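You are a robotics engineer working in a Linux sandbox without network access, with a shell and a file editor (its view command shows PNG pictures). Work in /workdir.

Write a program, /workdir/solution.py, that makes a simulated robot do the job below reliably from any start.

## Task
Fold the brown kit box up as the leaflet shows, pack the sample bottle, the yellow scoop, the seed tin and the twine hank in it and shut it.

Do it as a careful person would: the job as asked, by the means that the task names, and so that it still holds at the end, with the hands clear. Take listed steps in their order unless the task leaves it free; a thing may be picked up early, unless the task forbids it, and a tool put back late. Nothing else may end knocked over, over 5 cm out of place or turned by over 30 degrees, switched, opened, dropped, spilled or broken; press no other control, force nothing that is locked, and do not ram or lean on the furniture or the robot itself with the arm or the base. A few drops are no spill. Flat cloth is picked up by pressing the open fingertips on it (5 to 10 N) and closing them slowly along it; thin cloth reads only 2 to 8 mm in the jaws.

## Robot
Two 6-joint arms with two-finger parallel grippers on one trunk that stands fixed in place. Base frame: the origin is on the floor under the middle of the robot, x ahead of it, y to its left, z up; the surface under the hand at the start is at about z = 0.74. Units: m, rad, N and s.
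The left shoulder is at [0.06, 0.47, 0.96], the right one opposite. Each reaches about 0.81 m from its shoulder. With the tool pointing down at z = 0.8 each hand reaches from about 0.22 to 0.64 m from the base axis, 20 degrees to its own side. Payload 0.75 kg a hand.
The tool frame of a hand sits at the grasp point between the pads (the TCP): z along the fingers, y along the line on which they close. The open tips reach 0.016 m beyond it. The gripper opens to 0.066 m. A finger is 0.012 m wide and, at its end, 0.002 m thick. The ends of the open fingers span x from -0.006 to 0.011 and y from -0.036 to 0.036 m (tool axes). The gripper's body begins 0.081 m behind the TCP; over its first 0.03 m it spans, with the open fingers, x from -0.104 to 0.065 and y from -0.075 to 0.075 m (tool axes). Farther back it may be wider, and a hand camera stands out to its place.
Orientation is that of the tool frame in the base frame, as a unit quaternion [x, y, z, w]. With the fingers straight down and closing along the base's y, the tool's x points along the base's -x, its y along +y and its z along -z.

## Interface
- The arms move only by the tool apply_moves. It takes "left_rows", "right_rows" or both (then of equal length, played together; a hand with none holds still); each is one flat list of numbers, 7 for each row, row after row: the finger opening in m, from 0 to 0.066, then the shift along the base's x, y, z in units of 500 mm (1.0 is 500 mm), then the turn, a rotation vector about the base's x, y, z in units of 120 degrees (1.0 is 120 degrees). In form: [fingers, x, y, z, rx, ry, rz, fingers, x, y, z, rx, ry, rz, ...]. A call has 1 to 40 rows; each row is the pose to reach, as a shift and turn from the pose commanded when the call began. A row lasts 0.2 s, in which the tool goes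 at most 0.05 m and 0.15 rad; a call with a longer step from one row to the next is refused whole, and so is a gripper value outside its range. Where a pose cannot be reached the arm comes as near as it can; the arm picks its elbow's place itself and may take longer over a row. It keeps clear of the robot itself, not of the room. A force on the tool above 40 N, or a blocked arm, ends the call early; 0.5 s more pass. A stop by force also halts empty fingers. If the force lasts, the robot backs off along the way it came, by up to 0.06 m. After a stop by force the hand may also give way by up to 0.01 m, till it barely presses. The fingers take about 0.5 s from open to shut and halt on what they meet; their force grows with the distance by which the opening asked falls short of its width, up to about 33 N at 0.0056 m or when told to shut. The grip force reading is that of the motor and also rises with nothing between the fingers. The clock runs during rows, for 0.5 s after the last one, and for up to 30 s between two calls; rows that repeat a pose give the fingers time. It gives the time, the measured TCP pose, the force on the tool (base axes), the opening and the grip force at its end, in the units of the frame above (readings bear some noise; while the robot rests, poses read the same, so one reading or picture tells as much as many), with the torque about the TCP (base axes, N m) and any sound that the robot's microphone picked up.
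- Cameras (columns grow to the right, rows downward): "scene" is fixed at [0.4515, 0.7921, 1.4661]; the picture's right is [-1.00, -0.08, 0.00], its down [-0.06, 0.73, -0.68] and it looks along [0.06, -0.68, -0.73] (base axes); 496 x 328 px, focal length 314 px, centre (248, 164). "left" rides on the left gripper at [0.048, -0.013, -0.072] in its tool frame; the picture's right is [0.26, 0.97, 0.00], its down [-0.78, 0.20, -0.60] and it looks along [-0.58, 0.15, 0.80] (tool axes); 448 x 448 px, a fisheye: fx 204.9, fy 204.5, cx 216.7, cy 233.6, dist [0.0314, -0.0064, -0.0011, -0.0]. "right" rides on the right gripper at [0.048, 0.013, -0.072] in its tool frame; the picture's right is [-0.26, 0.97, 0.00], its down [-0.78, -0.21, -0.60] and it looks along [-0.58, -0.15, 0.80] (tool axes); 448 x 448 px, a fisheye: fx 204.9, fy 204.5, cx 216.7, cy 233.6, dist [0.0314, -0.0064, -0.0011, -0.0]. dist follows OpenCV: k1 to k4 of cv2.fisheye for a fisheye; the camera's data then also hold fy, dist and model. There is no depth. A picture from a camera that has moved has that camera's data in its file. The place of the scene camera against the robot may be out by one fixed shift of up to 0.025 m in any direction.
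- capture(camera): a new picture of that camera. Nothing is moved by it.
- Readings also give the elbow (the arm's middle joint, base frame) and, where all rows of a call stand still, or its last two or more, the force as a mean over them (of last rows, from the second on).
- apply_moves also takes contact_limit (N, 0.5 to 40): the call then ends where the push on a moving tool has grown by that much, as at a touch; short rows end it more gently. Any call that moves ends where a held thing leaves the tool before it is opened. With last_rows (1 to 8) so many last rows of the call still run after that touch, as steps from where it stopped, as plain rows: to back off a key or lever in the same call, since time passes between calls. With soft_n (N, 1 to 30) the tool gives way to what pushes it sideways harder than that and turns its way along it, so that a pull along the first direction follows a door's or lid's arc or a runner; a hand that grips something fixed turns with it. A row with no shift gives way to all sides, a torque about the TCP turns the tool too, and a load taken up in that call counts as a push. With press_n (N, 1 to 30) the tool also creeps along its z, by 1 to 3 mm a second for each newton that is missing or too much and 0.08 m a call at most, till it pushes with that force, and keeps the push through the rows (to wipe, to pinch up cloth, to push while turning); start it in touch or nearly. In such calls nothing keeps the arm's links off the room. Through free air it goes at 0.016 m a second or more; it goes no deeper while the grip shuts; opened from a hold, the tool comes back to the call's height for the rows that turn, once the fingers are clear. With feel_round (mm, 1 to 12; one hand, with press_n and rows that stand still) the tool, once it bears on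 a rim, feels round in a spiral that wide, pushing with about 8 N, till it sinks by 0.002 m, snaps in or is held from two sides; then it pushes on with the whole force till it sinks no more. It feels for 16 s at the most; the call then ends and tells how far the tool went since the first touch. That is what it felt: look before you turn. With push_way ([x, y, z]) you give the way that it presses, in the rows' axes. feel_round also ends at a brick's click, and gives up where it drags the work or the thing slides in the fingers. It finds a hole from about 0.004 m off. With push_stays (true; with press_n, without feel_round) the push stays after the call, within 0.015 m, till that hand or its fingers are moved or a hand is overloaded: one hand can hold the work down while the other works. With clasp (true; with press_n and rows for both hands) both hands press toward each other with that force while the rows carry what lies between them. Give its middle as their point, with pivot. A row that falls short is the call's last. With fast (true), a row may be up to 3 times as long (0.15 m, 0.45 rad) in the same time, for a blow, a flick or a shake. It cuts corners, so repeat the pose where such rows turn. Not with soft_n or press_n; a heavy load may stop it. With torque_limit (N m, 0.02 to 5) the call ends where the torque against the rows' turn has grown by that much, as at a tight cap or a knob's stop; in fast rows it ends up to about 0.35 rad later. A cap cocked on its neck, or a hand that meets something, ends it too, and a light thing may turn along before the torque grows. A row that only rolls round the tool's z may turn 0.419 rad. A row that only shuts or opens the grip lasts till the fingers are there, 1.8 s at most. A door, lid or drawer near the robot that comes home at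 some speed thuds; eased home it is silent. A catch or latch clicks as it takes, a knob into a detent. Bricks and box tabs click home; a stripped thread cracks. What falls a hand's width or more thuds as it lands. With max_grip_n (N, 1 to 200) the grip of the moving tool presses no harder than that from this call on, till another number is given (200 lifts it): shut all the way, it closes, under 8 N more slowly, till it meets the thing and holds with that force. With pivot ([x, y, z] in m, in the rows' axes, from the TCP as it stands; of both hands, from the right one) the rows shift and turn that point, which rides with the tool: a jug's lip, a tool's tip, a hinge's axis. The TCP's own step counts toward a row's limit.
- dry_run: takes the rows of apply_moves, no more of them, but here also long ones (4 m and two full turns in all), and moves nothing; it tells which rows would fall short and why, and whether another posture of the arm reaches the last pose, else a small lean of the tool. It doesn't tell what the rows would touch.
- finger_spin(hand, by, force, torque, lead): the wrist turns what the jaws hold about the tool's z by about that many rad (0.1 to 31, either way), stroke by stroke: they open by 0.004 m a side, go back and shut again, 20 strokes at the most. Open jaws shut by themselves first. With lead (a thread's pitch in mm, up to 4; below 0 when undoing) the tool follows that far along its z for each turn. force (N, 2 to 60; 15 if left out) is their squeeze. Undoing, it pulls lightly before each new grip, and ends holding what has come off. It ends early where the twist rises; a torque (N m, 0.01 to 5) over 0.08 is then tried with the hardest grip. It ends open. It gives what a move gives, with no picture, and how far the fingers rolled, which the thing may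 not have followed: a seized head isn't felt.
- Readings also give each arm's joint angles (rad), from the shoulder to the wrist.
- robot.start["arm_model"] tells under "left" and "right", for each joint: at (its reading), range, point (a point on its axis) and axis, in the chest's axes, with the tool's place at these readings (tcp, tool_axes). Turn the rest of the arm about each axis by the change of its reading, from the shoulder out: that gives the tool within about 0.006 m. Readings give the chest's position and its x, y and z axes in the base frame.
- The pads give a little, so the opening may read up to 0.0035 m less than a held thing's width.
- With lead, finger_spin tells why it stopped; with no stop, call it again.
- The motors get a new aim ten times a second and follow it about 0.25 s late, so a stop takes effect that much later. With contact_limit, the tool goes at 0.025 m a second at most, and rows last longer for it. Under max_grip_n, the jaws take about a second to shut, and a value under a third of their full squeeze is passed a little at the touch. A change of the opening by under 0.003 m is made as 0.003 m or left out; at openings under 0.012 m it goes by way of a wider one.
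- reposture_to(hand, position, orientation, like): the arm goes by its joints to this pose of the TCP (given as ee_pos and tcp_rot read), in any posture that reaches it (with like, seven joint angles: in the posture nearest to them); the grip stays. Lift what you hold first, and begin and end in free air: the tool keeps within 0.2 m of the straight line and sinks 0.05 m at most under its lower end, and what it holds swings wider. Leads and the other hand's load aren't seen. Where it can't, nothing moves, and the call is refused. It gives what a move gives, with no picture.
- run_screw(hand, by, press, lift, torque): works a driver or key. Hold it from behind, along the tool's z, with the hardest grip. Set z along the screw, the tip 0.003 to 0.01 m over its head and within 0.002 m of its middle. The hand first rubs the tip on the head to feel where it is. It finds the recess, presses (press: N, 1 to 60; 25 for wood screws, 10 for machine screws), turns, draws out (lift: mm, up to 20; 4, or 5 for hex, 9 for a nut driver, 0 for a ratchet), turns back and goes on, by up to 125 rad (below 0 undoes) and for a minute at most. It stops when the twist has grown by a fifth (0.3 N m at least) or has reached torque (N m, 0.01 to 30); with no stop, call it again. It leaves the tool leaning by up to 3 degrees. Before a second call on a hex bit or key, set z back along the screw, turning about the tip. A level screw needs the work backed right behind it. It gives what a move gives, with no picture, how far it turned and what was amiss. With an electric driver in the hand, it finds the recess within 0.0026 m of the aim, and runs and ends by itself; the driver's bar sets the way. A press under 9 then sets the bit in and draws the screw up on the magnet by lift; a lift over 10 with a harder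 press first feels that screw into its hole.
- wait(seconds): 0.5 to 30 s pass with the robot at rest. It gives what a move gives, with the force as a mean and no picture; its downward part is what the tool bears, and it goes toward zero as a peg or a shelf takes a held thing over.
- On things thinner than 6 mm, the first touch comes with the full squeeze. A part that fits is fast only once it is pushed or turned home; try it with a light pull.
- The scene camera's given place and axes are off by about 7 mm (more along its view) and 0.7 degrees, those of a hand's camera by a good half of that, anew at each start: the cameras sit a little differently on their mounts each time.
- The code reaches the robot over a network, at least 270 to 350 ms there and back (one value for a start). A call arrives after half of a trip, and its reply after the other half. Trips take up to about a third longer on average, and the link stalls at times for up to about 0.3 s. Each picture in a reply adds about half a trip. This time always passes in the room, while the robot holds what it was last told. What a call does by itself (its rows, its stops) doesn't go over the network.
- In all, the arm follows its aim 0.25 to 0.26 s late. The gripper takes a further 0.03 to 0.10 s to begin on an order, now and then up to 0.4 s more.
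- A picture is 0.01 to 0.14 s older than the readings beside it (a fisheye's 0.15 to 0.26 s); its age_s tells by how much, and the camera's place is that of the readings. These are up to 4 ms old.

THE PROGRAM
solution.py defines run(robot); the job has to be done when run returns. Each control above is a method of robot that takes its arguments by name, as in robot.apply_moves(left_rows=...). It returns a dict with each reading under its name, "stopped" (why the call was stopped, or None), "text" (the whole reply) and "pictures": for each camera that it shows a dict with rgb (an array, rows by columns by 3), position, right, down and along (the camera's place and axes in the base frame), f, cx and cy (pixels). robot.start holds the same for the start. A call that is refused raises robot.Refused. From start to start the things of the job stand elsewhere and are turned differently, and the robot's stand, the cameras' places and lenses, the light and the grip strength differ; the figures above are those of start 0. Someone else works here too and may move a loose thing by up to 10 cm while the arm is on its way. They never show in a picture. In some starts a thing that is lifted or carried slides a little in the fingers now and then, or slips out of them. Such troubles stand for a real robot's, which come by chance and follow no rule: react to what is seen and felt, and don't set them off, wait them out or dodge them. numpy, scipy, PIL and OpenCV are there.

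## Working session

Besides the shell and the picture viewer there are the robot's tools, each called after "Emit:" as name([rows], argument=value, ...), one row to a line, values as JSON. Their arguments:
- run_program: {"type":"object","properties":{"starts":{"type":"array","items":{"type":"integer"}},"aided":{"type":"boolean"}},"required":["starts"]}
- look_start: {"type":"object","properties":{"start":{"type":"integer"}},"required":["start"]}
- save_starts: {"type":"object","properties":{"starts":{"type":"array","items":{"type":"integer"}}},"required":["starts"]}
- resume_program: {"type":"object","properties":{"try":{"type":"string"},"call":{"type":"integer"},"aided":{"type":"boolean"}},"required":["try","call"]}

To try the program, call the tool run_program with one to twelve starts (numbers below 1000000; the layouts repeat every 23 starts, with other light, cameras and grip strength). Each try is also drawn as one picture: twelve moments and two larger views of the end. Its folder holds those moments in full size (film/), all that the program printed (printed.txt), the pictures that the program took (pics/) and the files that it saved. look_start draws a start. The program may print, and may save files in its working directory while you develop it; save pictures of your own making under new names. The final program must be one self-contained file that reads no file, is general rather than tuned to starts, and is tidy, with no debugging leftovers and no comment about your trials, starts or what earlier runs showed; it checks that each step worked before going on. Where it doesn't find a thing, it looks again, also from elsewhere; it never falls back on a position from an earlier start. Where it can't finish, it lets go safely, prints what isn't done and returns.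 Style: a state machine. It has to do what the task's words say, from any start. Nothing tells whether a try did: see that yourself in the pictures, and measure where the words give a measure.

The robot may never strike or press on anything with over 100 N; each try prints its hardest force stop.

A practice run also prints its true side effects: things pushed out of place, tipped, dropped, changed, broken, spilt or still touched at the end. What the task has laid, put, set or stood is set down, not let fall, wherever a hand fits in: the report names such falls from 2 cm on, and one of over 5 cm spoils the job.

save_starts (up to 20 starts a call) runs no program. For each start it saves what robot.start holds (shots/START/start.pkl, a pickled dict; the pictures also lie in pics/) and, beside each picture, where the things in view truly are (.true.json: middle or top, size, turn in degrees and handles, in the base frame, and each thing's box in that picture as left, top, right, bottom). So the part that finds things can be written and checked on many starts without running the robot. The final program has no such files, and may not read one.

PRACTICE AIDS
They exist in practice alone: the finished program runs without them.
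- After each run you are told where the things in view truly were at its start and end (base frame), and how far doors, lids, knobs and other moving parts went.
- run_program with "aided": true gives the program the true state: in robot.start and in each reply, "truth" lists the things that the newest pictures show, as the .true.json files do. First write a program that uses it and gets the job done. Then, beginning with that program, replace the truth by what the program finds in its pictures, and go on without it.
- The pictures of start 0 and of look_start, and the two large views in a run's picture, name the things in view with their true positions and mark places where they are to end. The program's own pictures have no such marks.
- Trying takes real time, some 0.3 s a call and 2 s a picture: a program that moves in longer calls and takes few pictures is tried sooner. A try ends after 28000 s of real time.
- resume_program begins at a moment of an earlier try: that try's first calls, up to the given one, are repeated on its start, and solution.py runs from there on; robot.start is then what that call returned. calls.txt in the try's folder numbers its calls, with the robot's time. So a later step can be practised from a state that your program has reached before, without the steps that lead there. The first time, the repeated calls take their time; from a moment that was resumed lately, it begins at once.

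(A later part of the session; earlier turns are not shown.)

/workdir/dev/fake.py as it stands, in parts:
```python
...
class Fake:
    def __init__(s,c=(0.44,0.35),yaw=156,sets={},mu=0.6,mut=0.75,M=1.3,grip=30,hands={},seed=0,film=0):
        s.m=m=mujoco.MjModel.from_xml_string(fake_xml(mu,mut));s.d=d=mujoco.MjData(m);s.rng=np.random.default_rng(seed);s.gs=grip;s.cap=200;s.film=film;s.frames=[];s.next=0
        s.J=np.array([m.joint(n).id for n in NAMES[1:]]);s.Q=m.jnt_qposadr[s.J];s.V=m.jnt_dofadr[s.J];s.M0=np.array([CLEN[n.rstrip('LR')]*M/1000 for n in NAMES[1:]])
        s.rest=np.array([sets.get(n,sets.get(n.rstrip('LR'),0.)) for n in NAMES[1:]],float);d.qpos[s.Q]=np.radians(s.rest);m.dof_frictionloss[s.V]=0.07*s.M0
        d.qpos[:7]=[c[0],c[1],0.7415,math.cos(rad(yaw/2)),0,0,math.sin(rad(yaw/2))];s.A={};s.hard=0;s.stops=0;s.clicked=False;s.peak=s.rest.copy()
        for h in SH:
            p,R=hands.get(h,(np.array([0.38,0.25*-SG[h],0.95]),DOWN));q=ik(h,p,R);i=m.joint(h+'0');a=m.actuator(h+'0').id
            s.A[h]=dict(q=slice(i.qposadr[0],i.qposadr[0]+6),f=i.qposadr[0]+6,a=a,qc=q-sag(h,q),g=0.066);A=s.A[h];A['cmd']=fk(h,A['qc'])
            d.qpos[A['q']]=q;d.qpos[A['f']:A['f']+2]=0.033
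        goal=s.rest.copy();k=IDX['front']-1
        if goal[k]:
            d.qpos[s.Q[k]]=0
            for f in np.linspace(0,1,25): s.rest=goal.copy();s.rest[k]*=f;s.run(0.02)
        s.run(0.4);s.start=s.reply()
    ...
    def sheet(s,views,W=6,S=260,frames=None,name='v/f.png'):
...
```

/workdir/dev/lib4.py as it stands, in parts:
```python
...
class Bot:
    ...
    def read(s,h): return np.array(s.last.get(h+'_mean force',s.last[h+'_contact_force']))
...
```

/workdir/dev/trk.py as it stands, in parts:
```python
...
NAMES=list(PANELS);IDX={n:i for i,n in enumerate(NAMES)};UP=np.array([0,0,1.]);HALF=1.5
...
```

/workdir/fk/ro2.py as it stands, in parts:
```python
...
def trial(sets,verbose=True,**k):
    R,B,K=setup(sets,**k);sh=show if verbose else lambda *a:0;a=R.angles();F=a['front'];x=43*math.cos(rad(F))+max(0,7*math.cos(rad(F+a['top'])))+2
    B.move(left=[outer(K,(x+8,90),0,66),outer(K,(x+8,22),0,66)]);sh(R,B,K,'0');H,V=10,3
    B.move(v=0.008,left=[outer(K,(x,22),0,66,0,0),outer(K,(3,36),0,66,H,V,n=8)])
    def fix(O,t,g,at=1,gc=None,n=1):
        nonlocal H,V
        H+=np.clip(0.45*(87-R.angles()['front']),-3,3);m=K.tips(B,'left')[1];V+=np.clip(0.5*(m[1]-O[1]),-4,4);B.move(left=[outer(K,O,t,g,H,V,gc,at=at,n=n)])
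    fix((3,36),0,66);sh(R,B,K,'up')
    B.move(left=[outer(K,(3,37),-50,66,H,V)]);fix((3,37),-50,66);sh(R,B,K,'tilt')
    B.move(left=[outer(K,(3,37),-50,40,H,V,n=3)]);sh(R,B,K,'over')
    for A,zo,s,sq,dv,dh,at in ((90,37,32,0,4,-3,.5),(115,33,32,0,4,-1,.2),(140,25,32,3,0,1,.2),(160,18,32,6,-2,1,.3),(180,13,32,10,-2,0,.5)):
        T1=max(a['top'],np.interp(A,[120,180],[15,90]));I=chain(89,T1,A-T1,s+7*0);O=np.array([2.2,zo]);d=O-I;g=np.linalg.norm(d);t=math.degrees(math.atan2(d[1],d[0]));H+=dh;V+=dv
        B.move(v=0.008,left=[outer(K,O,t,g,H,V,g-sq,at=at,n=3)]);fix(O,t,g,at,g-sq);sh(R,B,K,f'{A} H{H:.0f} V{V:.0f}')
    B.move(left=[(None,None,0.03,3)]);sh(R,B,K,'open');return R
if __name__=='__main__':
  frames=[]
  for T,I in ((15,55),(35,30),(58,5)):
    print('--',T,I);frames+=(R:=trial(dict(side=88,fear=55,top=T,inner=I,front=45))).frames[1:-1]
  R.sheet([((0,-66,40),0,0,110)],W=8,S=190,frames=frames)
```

Emit:
resume_program(try="039_start17", call=58, aided=true)

```text
start 17: the program ran to its end; ended at 209 s after 28 calls; force stops 0; side effects: kit right side is still touched; picture: runs/043_start17/film.png
truly, at the start (base frame, m): brown kit box middle [0.467, 0.322, 0.741], turned 29.0 degrees; sample bottle middle [0.611, -0.046, 0.759], turned -109.0 degrees; brown kit box inside top [0.466, 0.323, 0.743], turned 29.0 degrees; yellow scoop middle [0.576, -0.147, 0.759], turned -109.0 degrees; seed tin middle [0.534, -0.011, 0.759], turned -109.0 degrees; twine hank middle [0.498, -0.115, 0.759], turned -109.0 degrees; brown kit box left front ear middle [0.403, 0.183, 0.741], turned to -0.0 degrees (shut 90.0, open 0.0); brown kit box left side middle [0.359, 0.262, 0.741], turned to 0.0 degrees (shut 90.0, open 0.0); brown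 kit box front wall middle [0.51, 0.245, 0.741], turned to -0.0 degrees (shut 90.0, open 0.0); brown kit box wall top middle [0.522, 0.223, 0.741], turned to -0.0 degrees (shut 90.0, open 0.0); brown kit box inner wall middle [0.534, 0.202, 0.741], turned to -0.0 degrees (shut 90.0, open 0.0); brown kit box left back ear middle [0.317, 0.338, 0.741], turned to 0.0 degrees (shut 90.0, open 0.0); brown kit box back wall middle [0.424, 0.399, 0.741], turned to -0.0 degrees (shut 90.0, open 0.0); brown kit box left lid wing middle [0.283, 0.418, 0.741], turned to 0.0 degrees (shut 90.0, open 0.0); brown kit box right front ear middle [0.618, 0.303, 0.741], turned to -0.0 degrees (shut 90.0, open 0.0); brown kit box right side middle [0.574, 0.382, 0.741], turned to 0.0 degrees (shut 90.0, open 0.0)
truly, at the end (base frame, m): brown kit box middle [0.506, 0.339, 0.742], turned 151.0 degrees; sample bottle middle [0.611, -0.046, 0.759], turned -109.0 degrees; brown kit box inside top [0.505, 0.337, 0.743], turned 151.0 degrees; yellow scoop middle [0.576, -0.147, 0.759], turned -109.0 degrees; seed tin middle [0.534, -0.011, 0.759], turned -109.0 degrees; twine hank middle [0.498, -0.115, 0.759], turned -109.0 degrees; brown kit box right side middle [0.409, 0.392, 0.761], turned to 65.2 degrees (shut 90.0, open 0.0); brown kit box right front ear middle [0.452, 0.471, 0.761], turned to -1.3 degrees (shut 90.0, open 0.0); brown kit box right back ear middle [0.366, 0.316, 0.761], turned to -1.3 degrees (shut 90.0, open 0.0); brown kit box front wall middle [0.549, 0.416, 0.742], turned to 0.0 degrees (shut 90.0, open 0.0); brown kit box back wall middle [0.463, 0.261, 0.742], turned to -0.0 degrees (shut 90.0, open 0.0); brown kit box wall top middle [0.561, 0.438, 0.742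], turned to -0.0 degrees (shut 90.0, open 0.0); brown kit box right lid wing middle [0.323, 0.241, 0.742], turned to 0.0 degrees (shut 90.0, open 0.0); brown kit box inner wall middle [0.572, 0.459, 0.742], turned to -0.0 degrees (shut 90.0, open 0.0); brown kit box lid middle [0.423, 0.189, 0.741], turned to 0.0 degrees (shut 90.0, open 0.0); brown kit box left side middle [0.6, 0.287, 0.762], turned to 74.3 degrees (shut 90.0, open 0.0)
truly, parts that move: brown kit box left front ear turns from 90 (shut) to 0 (open) degrees: -0 at the start, -1.3 to -0 on the way, -1.3 at the end; brown kit box left side turns from 90 (shut) to 0 (open) degrees: 0 at the start, 0 to 74.6 on the way, 74.3 at the end; brown kit box front wall turns from 90 (shut) to 0 (open) degrees: -0 at the start, -0 to 0.2 on the way, 0 at the end; brown kit box wall top turns from 90 (shut) to 0 (open) degrees: -0 at the start, -0 to -0 on the way, -0 at the end; brown kit box inner wall turns from 90 (shut) to 0 (open) degrees: -0 at the start, -0 to -0 on the way, -0 at the end; brown kit box left back ear turns from 90 (shut) to 0 (open) degrees: 0 at the start, -1.3 to 0 on the way, -1.3 at the end; brown kit box back wall turns from 90 (shut) to 0 (open) degrees: -0 at the start, -0 to -0 on the way, -0 at the end; brown kit box left lid wing turns from 90 (shut) to 0 (open) degrees: 0 at the start, 0 to 0 on the way, 0 at the end
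```

```bash
cd /workdir && cat runs/043_start17/det.txt | cut -c1-200
```

```text
mount left [ 3.1 -0.4  0.1] 1.12 0.5
top  14:-14,5,-2 g 35.9 0.0 box 452,370,1 155 t0 siR=75.0 siL=74.6 feL=-1.3 beL=-1.3 (123, 0.83)
box 452,370,1 155 t0 
sideR psi166 r0.31
  74.9 I[-21.7, 1.6] s-0 18:4,2,19 [] -> 140 132 [] (11.9, 2.3) 12:6,1,8 [-21.3, -3.2] 50 
sideR psi166 r0.31 75 Z>132 = 75 in 37s
box 465,364,1 155 t0 siR=75.4 feR=-1.3 beR=-1.3 siL=74.5
pushed [[12.7, 37.4], [53.2, 37.2]] 13:0,0,1 g 40.5 0.1 box 464,364,1 155 t0 siR=71.6 
back [[-14.0, 35.1], [26.5, 35.1]] 12:0,0,-1 g 40.5 0.1 box 464,364,1 155 t0  (59, 0.76)
pushed [[18.0, 36.9], [58.5, 36.7]] 14:-1,0,1 g 40.5 0.2 box 461,367,1 156 t0 siR=67.1 
back [[-13.6, 35.5], [26.9, 35.7]] 12:0,-0,-1 g 40.5 0.2 box 461,367,1 156 t0 siR=67.0 (66, 0.8)
pushed [[-48.8, 35.7], [-8.3, 35.9]] 12:0,-0,-1 g 40.5 0.6 box 483,354,1 153 t0 siR=70.0 siL=74.4 
back [[-13.9, 36.9], [26.6, 36.9]] 14:-0,-0,0 g 40.5 0.0 box 483,354,1 153 t0  (47, 0.73)
pushed [[-59.1, 34.5], [-18.6, 34.6]] 13:1,0,0 g 40.5 0.0 box 510,335,1 150 t0 siR=72.0 siL=74.3 
back [[-13.7, 36.3], [26.7, 36.2]] 15:-1,-0,0 g 40.5 0.0 box 506,339,1 151 t0 siR=65.2 (45, 0.83)
```

```bash
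cd /workdir
python3 - <<'EOF'
s=open('dev/fake.py').read()
s=s.replace("d.qpos[s.Q]=np.radians(s.rest);","d.qpos[s.Q]=np.radians(s.rest+[sets.get(n.rstrip('LR')+'+',0) for n in NAMES[1:]]);")
open('dev/fake.py','w').write(s)
s=open('fk/ro2.py').read()
s=s.replace("H,V=10,3","H,V=7,2.5")
s=s[:s.index("if __name__")]+"""if __name__=='__main__':
  frames=[]
  for T,I in ((15,55),(35,30),(58,5)):
    print('--',T,I);frames+=(R:=trial({'side':71,'side+':4,'fear':75,'top':T,'inner':I,'front':40})).frames[1:-1]
  R.sheet([((0,-66,40),0,0,110)],W=8,S=190,frames=frames)
"""
open('fk/ro2.py','w').write(s)
EOF
python3 fk/ro2.py | sed 's/ flap-Rf[^ ]*//g; s/ [^ ]*fearL[^ ]*//g; s/ feL=[0-9]*//' | grep -v '^0\|^tilt'
```

```text
-- 15 55
up [[-62.4, 37.7], [3.6, 37.9]] 66.0 0.1 fro=87 top=14 inn=55 siR=71 feR=94 up-0 front-Lf1:8 inner-fearR:1 
over [[-24.6, 67.1], [1.4, 35.9]] 40.6 2.0 fro=89 top=14 inn=54 siR=72 feR=97 up0 front-Lf1:9 
90 H4 V7 [[-35.8, 54.0], [0.4, 37.3]] 39.9 0.0 fro=91 top=20 inn=66 siR=76 feR=104 up-0 inner-fearR:5 inner-Lf-1:4 
115 H0 V14 [[-32.6, 45.5], [1.8, 38.7]] 35.1 3.8 fro=89 top=23 inn=80 siR=81 feR=100 up-0 front-Lf1:3 inner-fearR:10 inner-Lf-1:11 
140 H2 V17 [[-24.4, 29.8], [1.9, 28.3]] 26.4 5.2 fro=88 top=36 inn=102 siR=85 feR=89 up-0 front-Lf1:6 top-fearR:1 inner-fearR:1 inner-Lf-1:9 
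160 H2 V17 [[-15.8, 17.6], [1.2, 17.5]] 17.0 8.0 fro=89 top=49 inn=116 siR=87 feR=90 up-0 front-fearR:1 front-Lf1:9 top-fearR:6 inner-fearR:6 inner-Lf-1:9 
180 H1 V15 [[-7.7, 13.2], [0.8, 13.5]] 8.5 26.5 fro=90 top=59 inn=121 siR=89 feR=90 up-0 front-fearR:1 front-Lf1:28 top-fearR:1 inner-fearR:8 inner-Lf-1:25 
open [[-25.9, 3.0], [4.4, 3.7]] 30.3 1.1 fro=87 top=47 inn=101 siR=88 feR=89 up-0 base-Lf-1:8 front-fearR:2 inner-fearR:4 inner-Lf-1:4 
-- 35 30
up [[-62.6, 38.0], [3.4, 38.2]] 66.0 0.1 fro=87 top=34 inn=30 siR=71 feR=98 up-0 front-Lf1:9 inner-fearR:1 
over [[-24.8, 67.1], [1.2, 35.9]] 40.6 2.1 fro=89 top=33 inn=30 siR=72 feR=101 up0 front-Lf1:9 
90 H4 V8 [[-35.9, 53.7], [1.0, 38.7]] 39.8 0.0 fro=93 top=43 inn=38 siR=78 feR=113 up-0 front-fearR:2 inner-fearR:6 inner-Lf-1:6 
115 H0 V16 [[-36.0, 46.9], [1.0, 41.0]] 37.4 1.4 fro=91 top=49 inn=47 siR=83 feR=113 up-0 inner-fearR:10 inner-Lf-1:13 
140 H-0 V20 [[-24.7, 19.1], [1.8, 17.5]] 26.5 4.7 fro=87 top=82 inn=67 siR=89 feR=90 up-0 front-Lf1:5 top-fearR:3 inner-fearR:1 inner-Lf-1:8 
160 H0 V15 [[-15.5, 12.1], [1.2, 12.0]] 16.7 7.1 fro=88 top=85 inn=84 siR=89 feR=90 up-0 front-Lf1:7 top-fearR:2 inner-fearR:2 inner-Lf-1:7 
180 H-1 V11 [[-7.8, 9.4], [0.8, 9.7]] 8.6 26.6 fro=90 top=91 inn=91 siR=90 feR=90 up-0 front-fearR:1 front-Lf1:26 top-fearR:2 inner-fearR:11 inner-Lf-1:27 CLICK
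open [[-16.0, 3.1], [13.8, 4.1]] 29.8 0.0 fro=90 top=90 inn=90 siR=90 feR=90 up-0 base-Lf-1:5 top-fearR:2 CLICK
-- 58 5
up [[-62.6, 37.8], [3.4, 37.9]] 66.0 0.1 fro=87 top=55 inn=5 siR=72 feR=104 up-0 front-Lf1:10 inner-fearR:1 
over [[-24.9, 67.2], [1.2, 36.0]] 40.7 2.2 fro=89 top=54 inn=4 siR=73 feR=107 up0 front-Lf1:9 inner-fearR:1 
90 H4 V9 [[-36.4, 53.4], [1.3, 40.7]] 39.7 0.0 fro=93 top=67 inn=10 siR=80 feR=120 up-0 front-fearR:3 inner-fearR:6 inner-Lf-1:7 
115 H1 V17 [[-36.2, 47.2], [0.8, 43.6]] 37.2 0.6 fro=91 top=76 inn=14 siR=86 feR=123 up-0 front-fearR:1 inner-fearR:10 inner-Lf-1:15 
140 H1 V21 [[-27.2, 45.4], [0.9, 45.2]] 28.1 5.5 fro=88 top=84 inn=11 siR=90 feR=121 up-0 top-Lf1:6 inner-fearR:3 inner-Lf-1:11 
160 H3 V23 [[-8.1, 47.9], [5.9, 48.0]] 14.0 0.0 fro=77 top=88 inn=9 siR=87 feR=103 up-0 inner-Lf-1:8 
180 H6 V25 [[12.6, 47.6], [12.6, 47.6]] -0.0 1.8 fro=53 top=87 inn=10 siR=78 feR=83 up0 inner-Lf-1:7 
open [[4.9, 50.0], [34.3, 52.2]] 29.5 0.0 fro=63 top=84 inn=9 siR=77 feR=94 up-0 inner-Lf-1:7 
```

View /workdir/v/f.png

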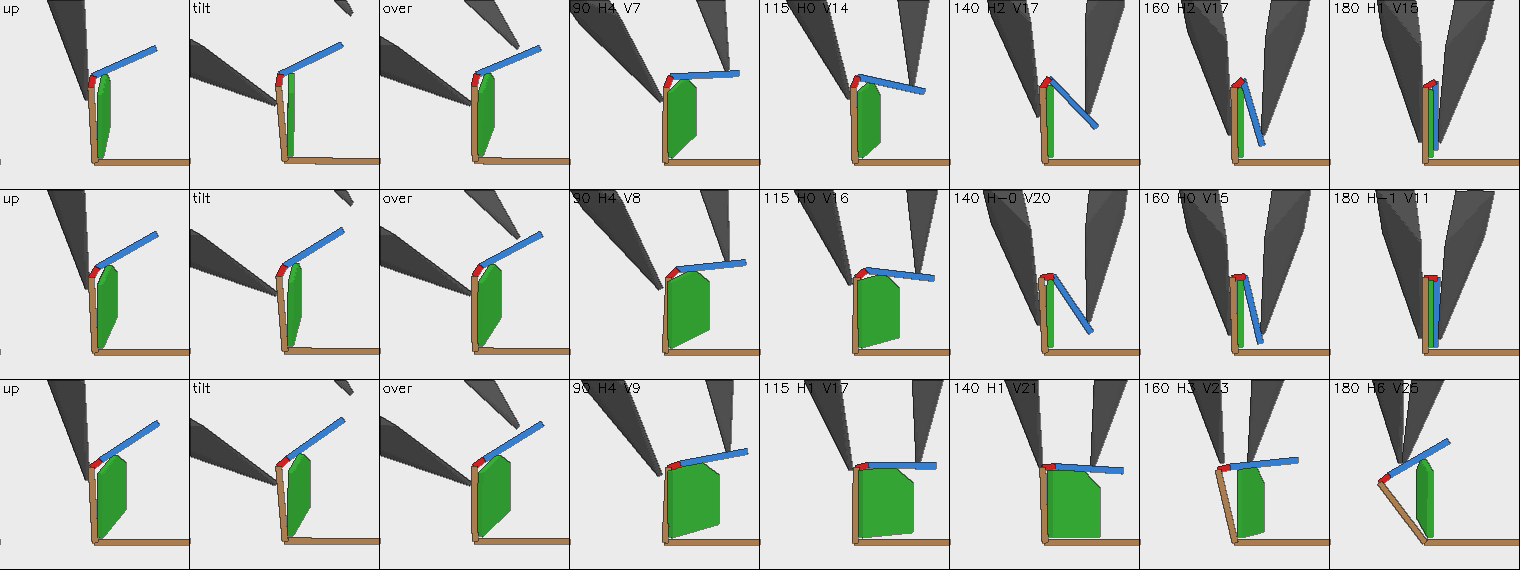

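```bash
cd /workdir && for d in runs/037_* runs/039_*; do echo $d $(grep -o -- '-> [0-9]* [0-9]* \[[-0-9]*, ' $d/det.txt | sed 's/-> //; s/\[/T/; s/, //' | awk '{printf "%s:%s/%s ",$1,$2,$3}'); done; grep -h "top=" runs/036_*/det.txt runs/025*/out.txt 2>/dev/null | cut -c1-160 | tail -5
```

```text
runs/037_start0
runs/037_start1
runs/037_start17
runs/037_start6
runs/039_start0 37:1/T1 37:1/T1 37:34/T18 50:47/T28 65:60/T31 65:62/T32 178:156/T28 178:103/T27 178:85/T19 178:81/T19
runs/039_start1
runs/039_start17 37:36/T21 50:48/T35 65:60/T46 65:61/T50 65:63/T52 178:72/T62 50:16/T16 65:26/T24 178:87/T73 50:20/T16
runs/039_start6 37:0/T1 37:0/T2 37:1/T2 37:2/T3 50:2/T3 50:42/T26 65:60/T41 65:49/T36 178:44/T26 178:123/T81
   63 [[-14.8, 0.9], [20.5, 35.9]] F [-2, 1, 3] g 49.7 30.9 box 495,179,2 -22 t0 fro=-2.4 top=45.8 inn=14.6 
   free  F [-18, 20, 2] g 63.7 0.0 box 496,181,1 -22 t0 top=20.2 inn=-1.2 
   39 [[-18.6, 2.9], [32.6, 13.1]] F [10, -17, 17] g 52.2 8.1 box 497,185,1 -22 t0 top=33.1 inn=5.6 
   63 [[-20.2, 2.1], [22.3, 24.9]] F [7, -10, 19] g 48.2 6.0 box 498,185,1 -22 t0 top=50.0 inn=11.6 
   free  F [0, 0, -4] g 65.9 0.1 box 498,186,1 -22 t0 top=24.1 
```

```bash
cd /workdir; ls; wc -l dev/*.py fk/*.py
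```

```text
__pycache__
dev
fk
kin0.py
last.sh
mk.sh
pics
runs
sheet.py
shots
solution.py
start0
t.py
t2.py
tl.py
tl2.py
v
    11 dev/e1.py
    20 dev/e2.py
    22 dev/e3.py
    27 dev/e4.py
    18 dev/e5.py
    18 dev/e6.py
    26 dev/e7.py
    19 dev/e8.py
     9 dev/e9.py
   136 dev/exp.py
    51 dev/f1.py
    20 dev/f2.py
   111 dev/f3.py
   136 dev/f4.py
   132 dev/fake.py
    38 dev/fing.py
    20 dev/fit1.py
    12 dev/fit2.py
    11 dev/fit3.py
     8 dev/fit4.py
    39 dev/g1.py
     9 dev/g2.py
    19 dev/id1.py
    87 dev/lib0.py
   170 dev/lib1.py
   262 dev/lib2.py
   187 dev/lib3.py
   202 dev/lib4.py
     5 dev/pc.py
    10 dev/t1.py
   132 dev/trk.py
    14 dev/vis0.py
     6 fk/base.py
    25 fk/ro.py
    23 fk/ro2.py
     5 fk/t1.py
     4 fk/t2.py
  2044 total
```

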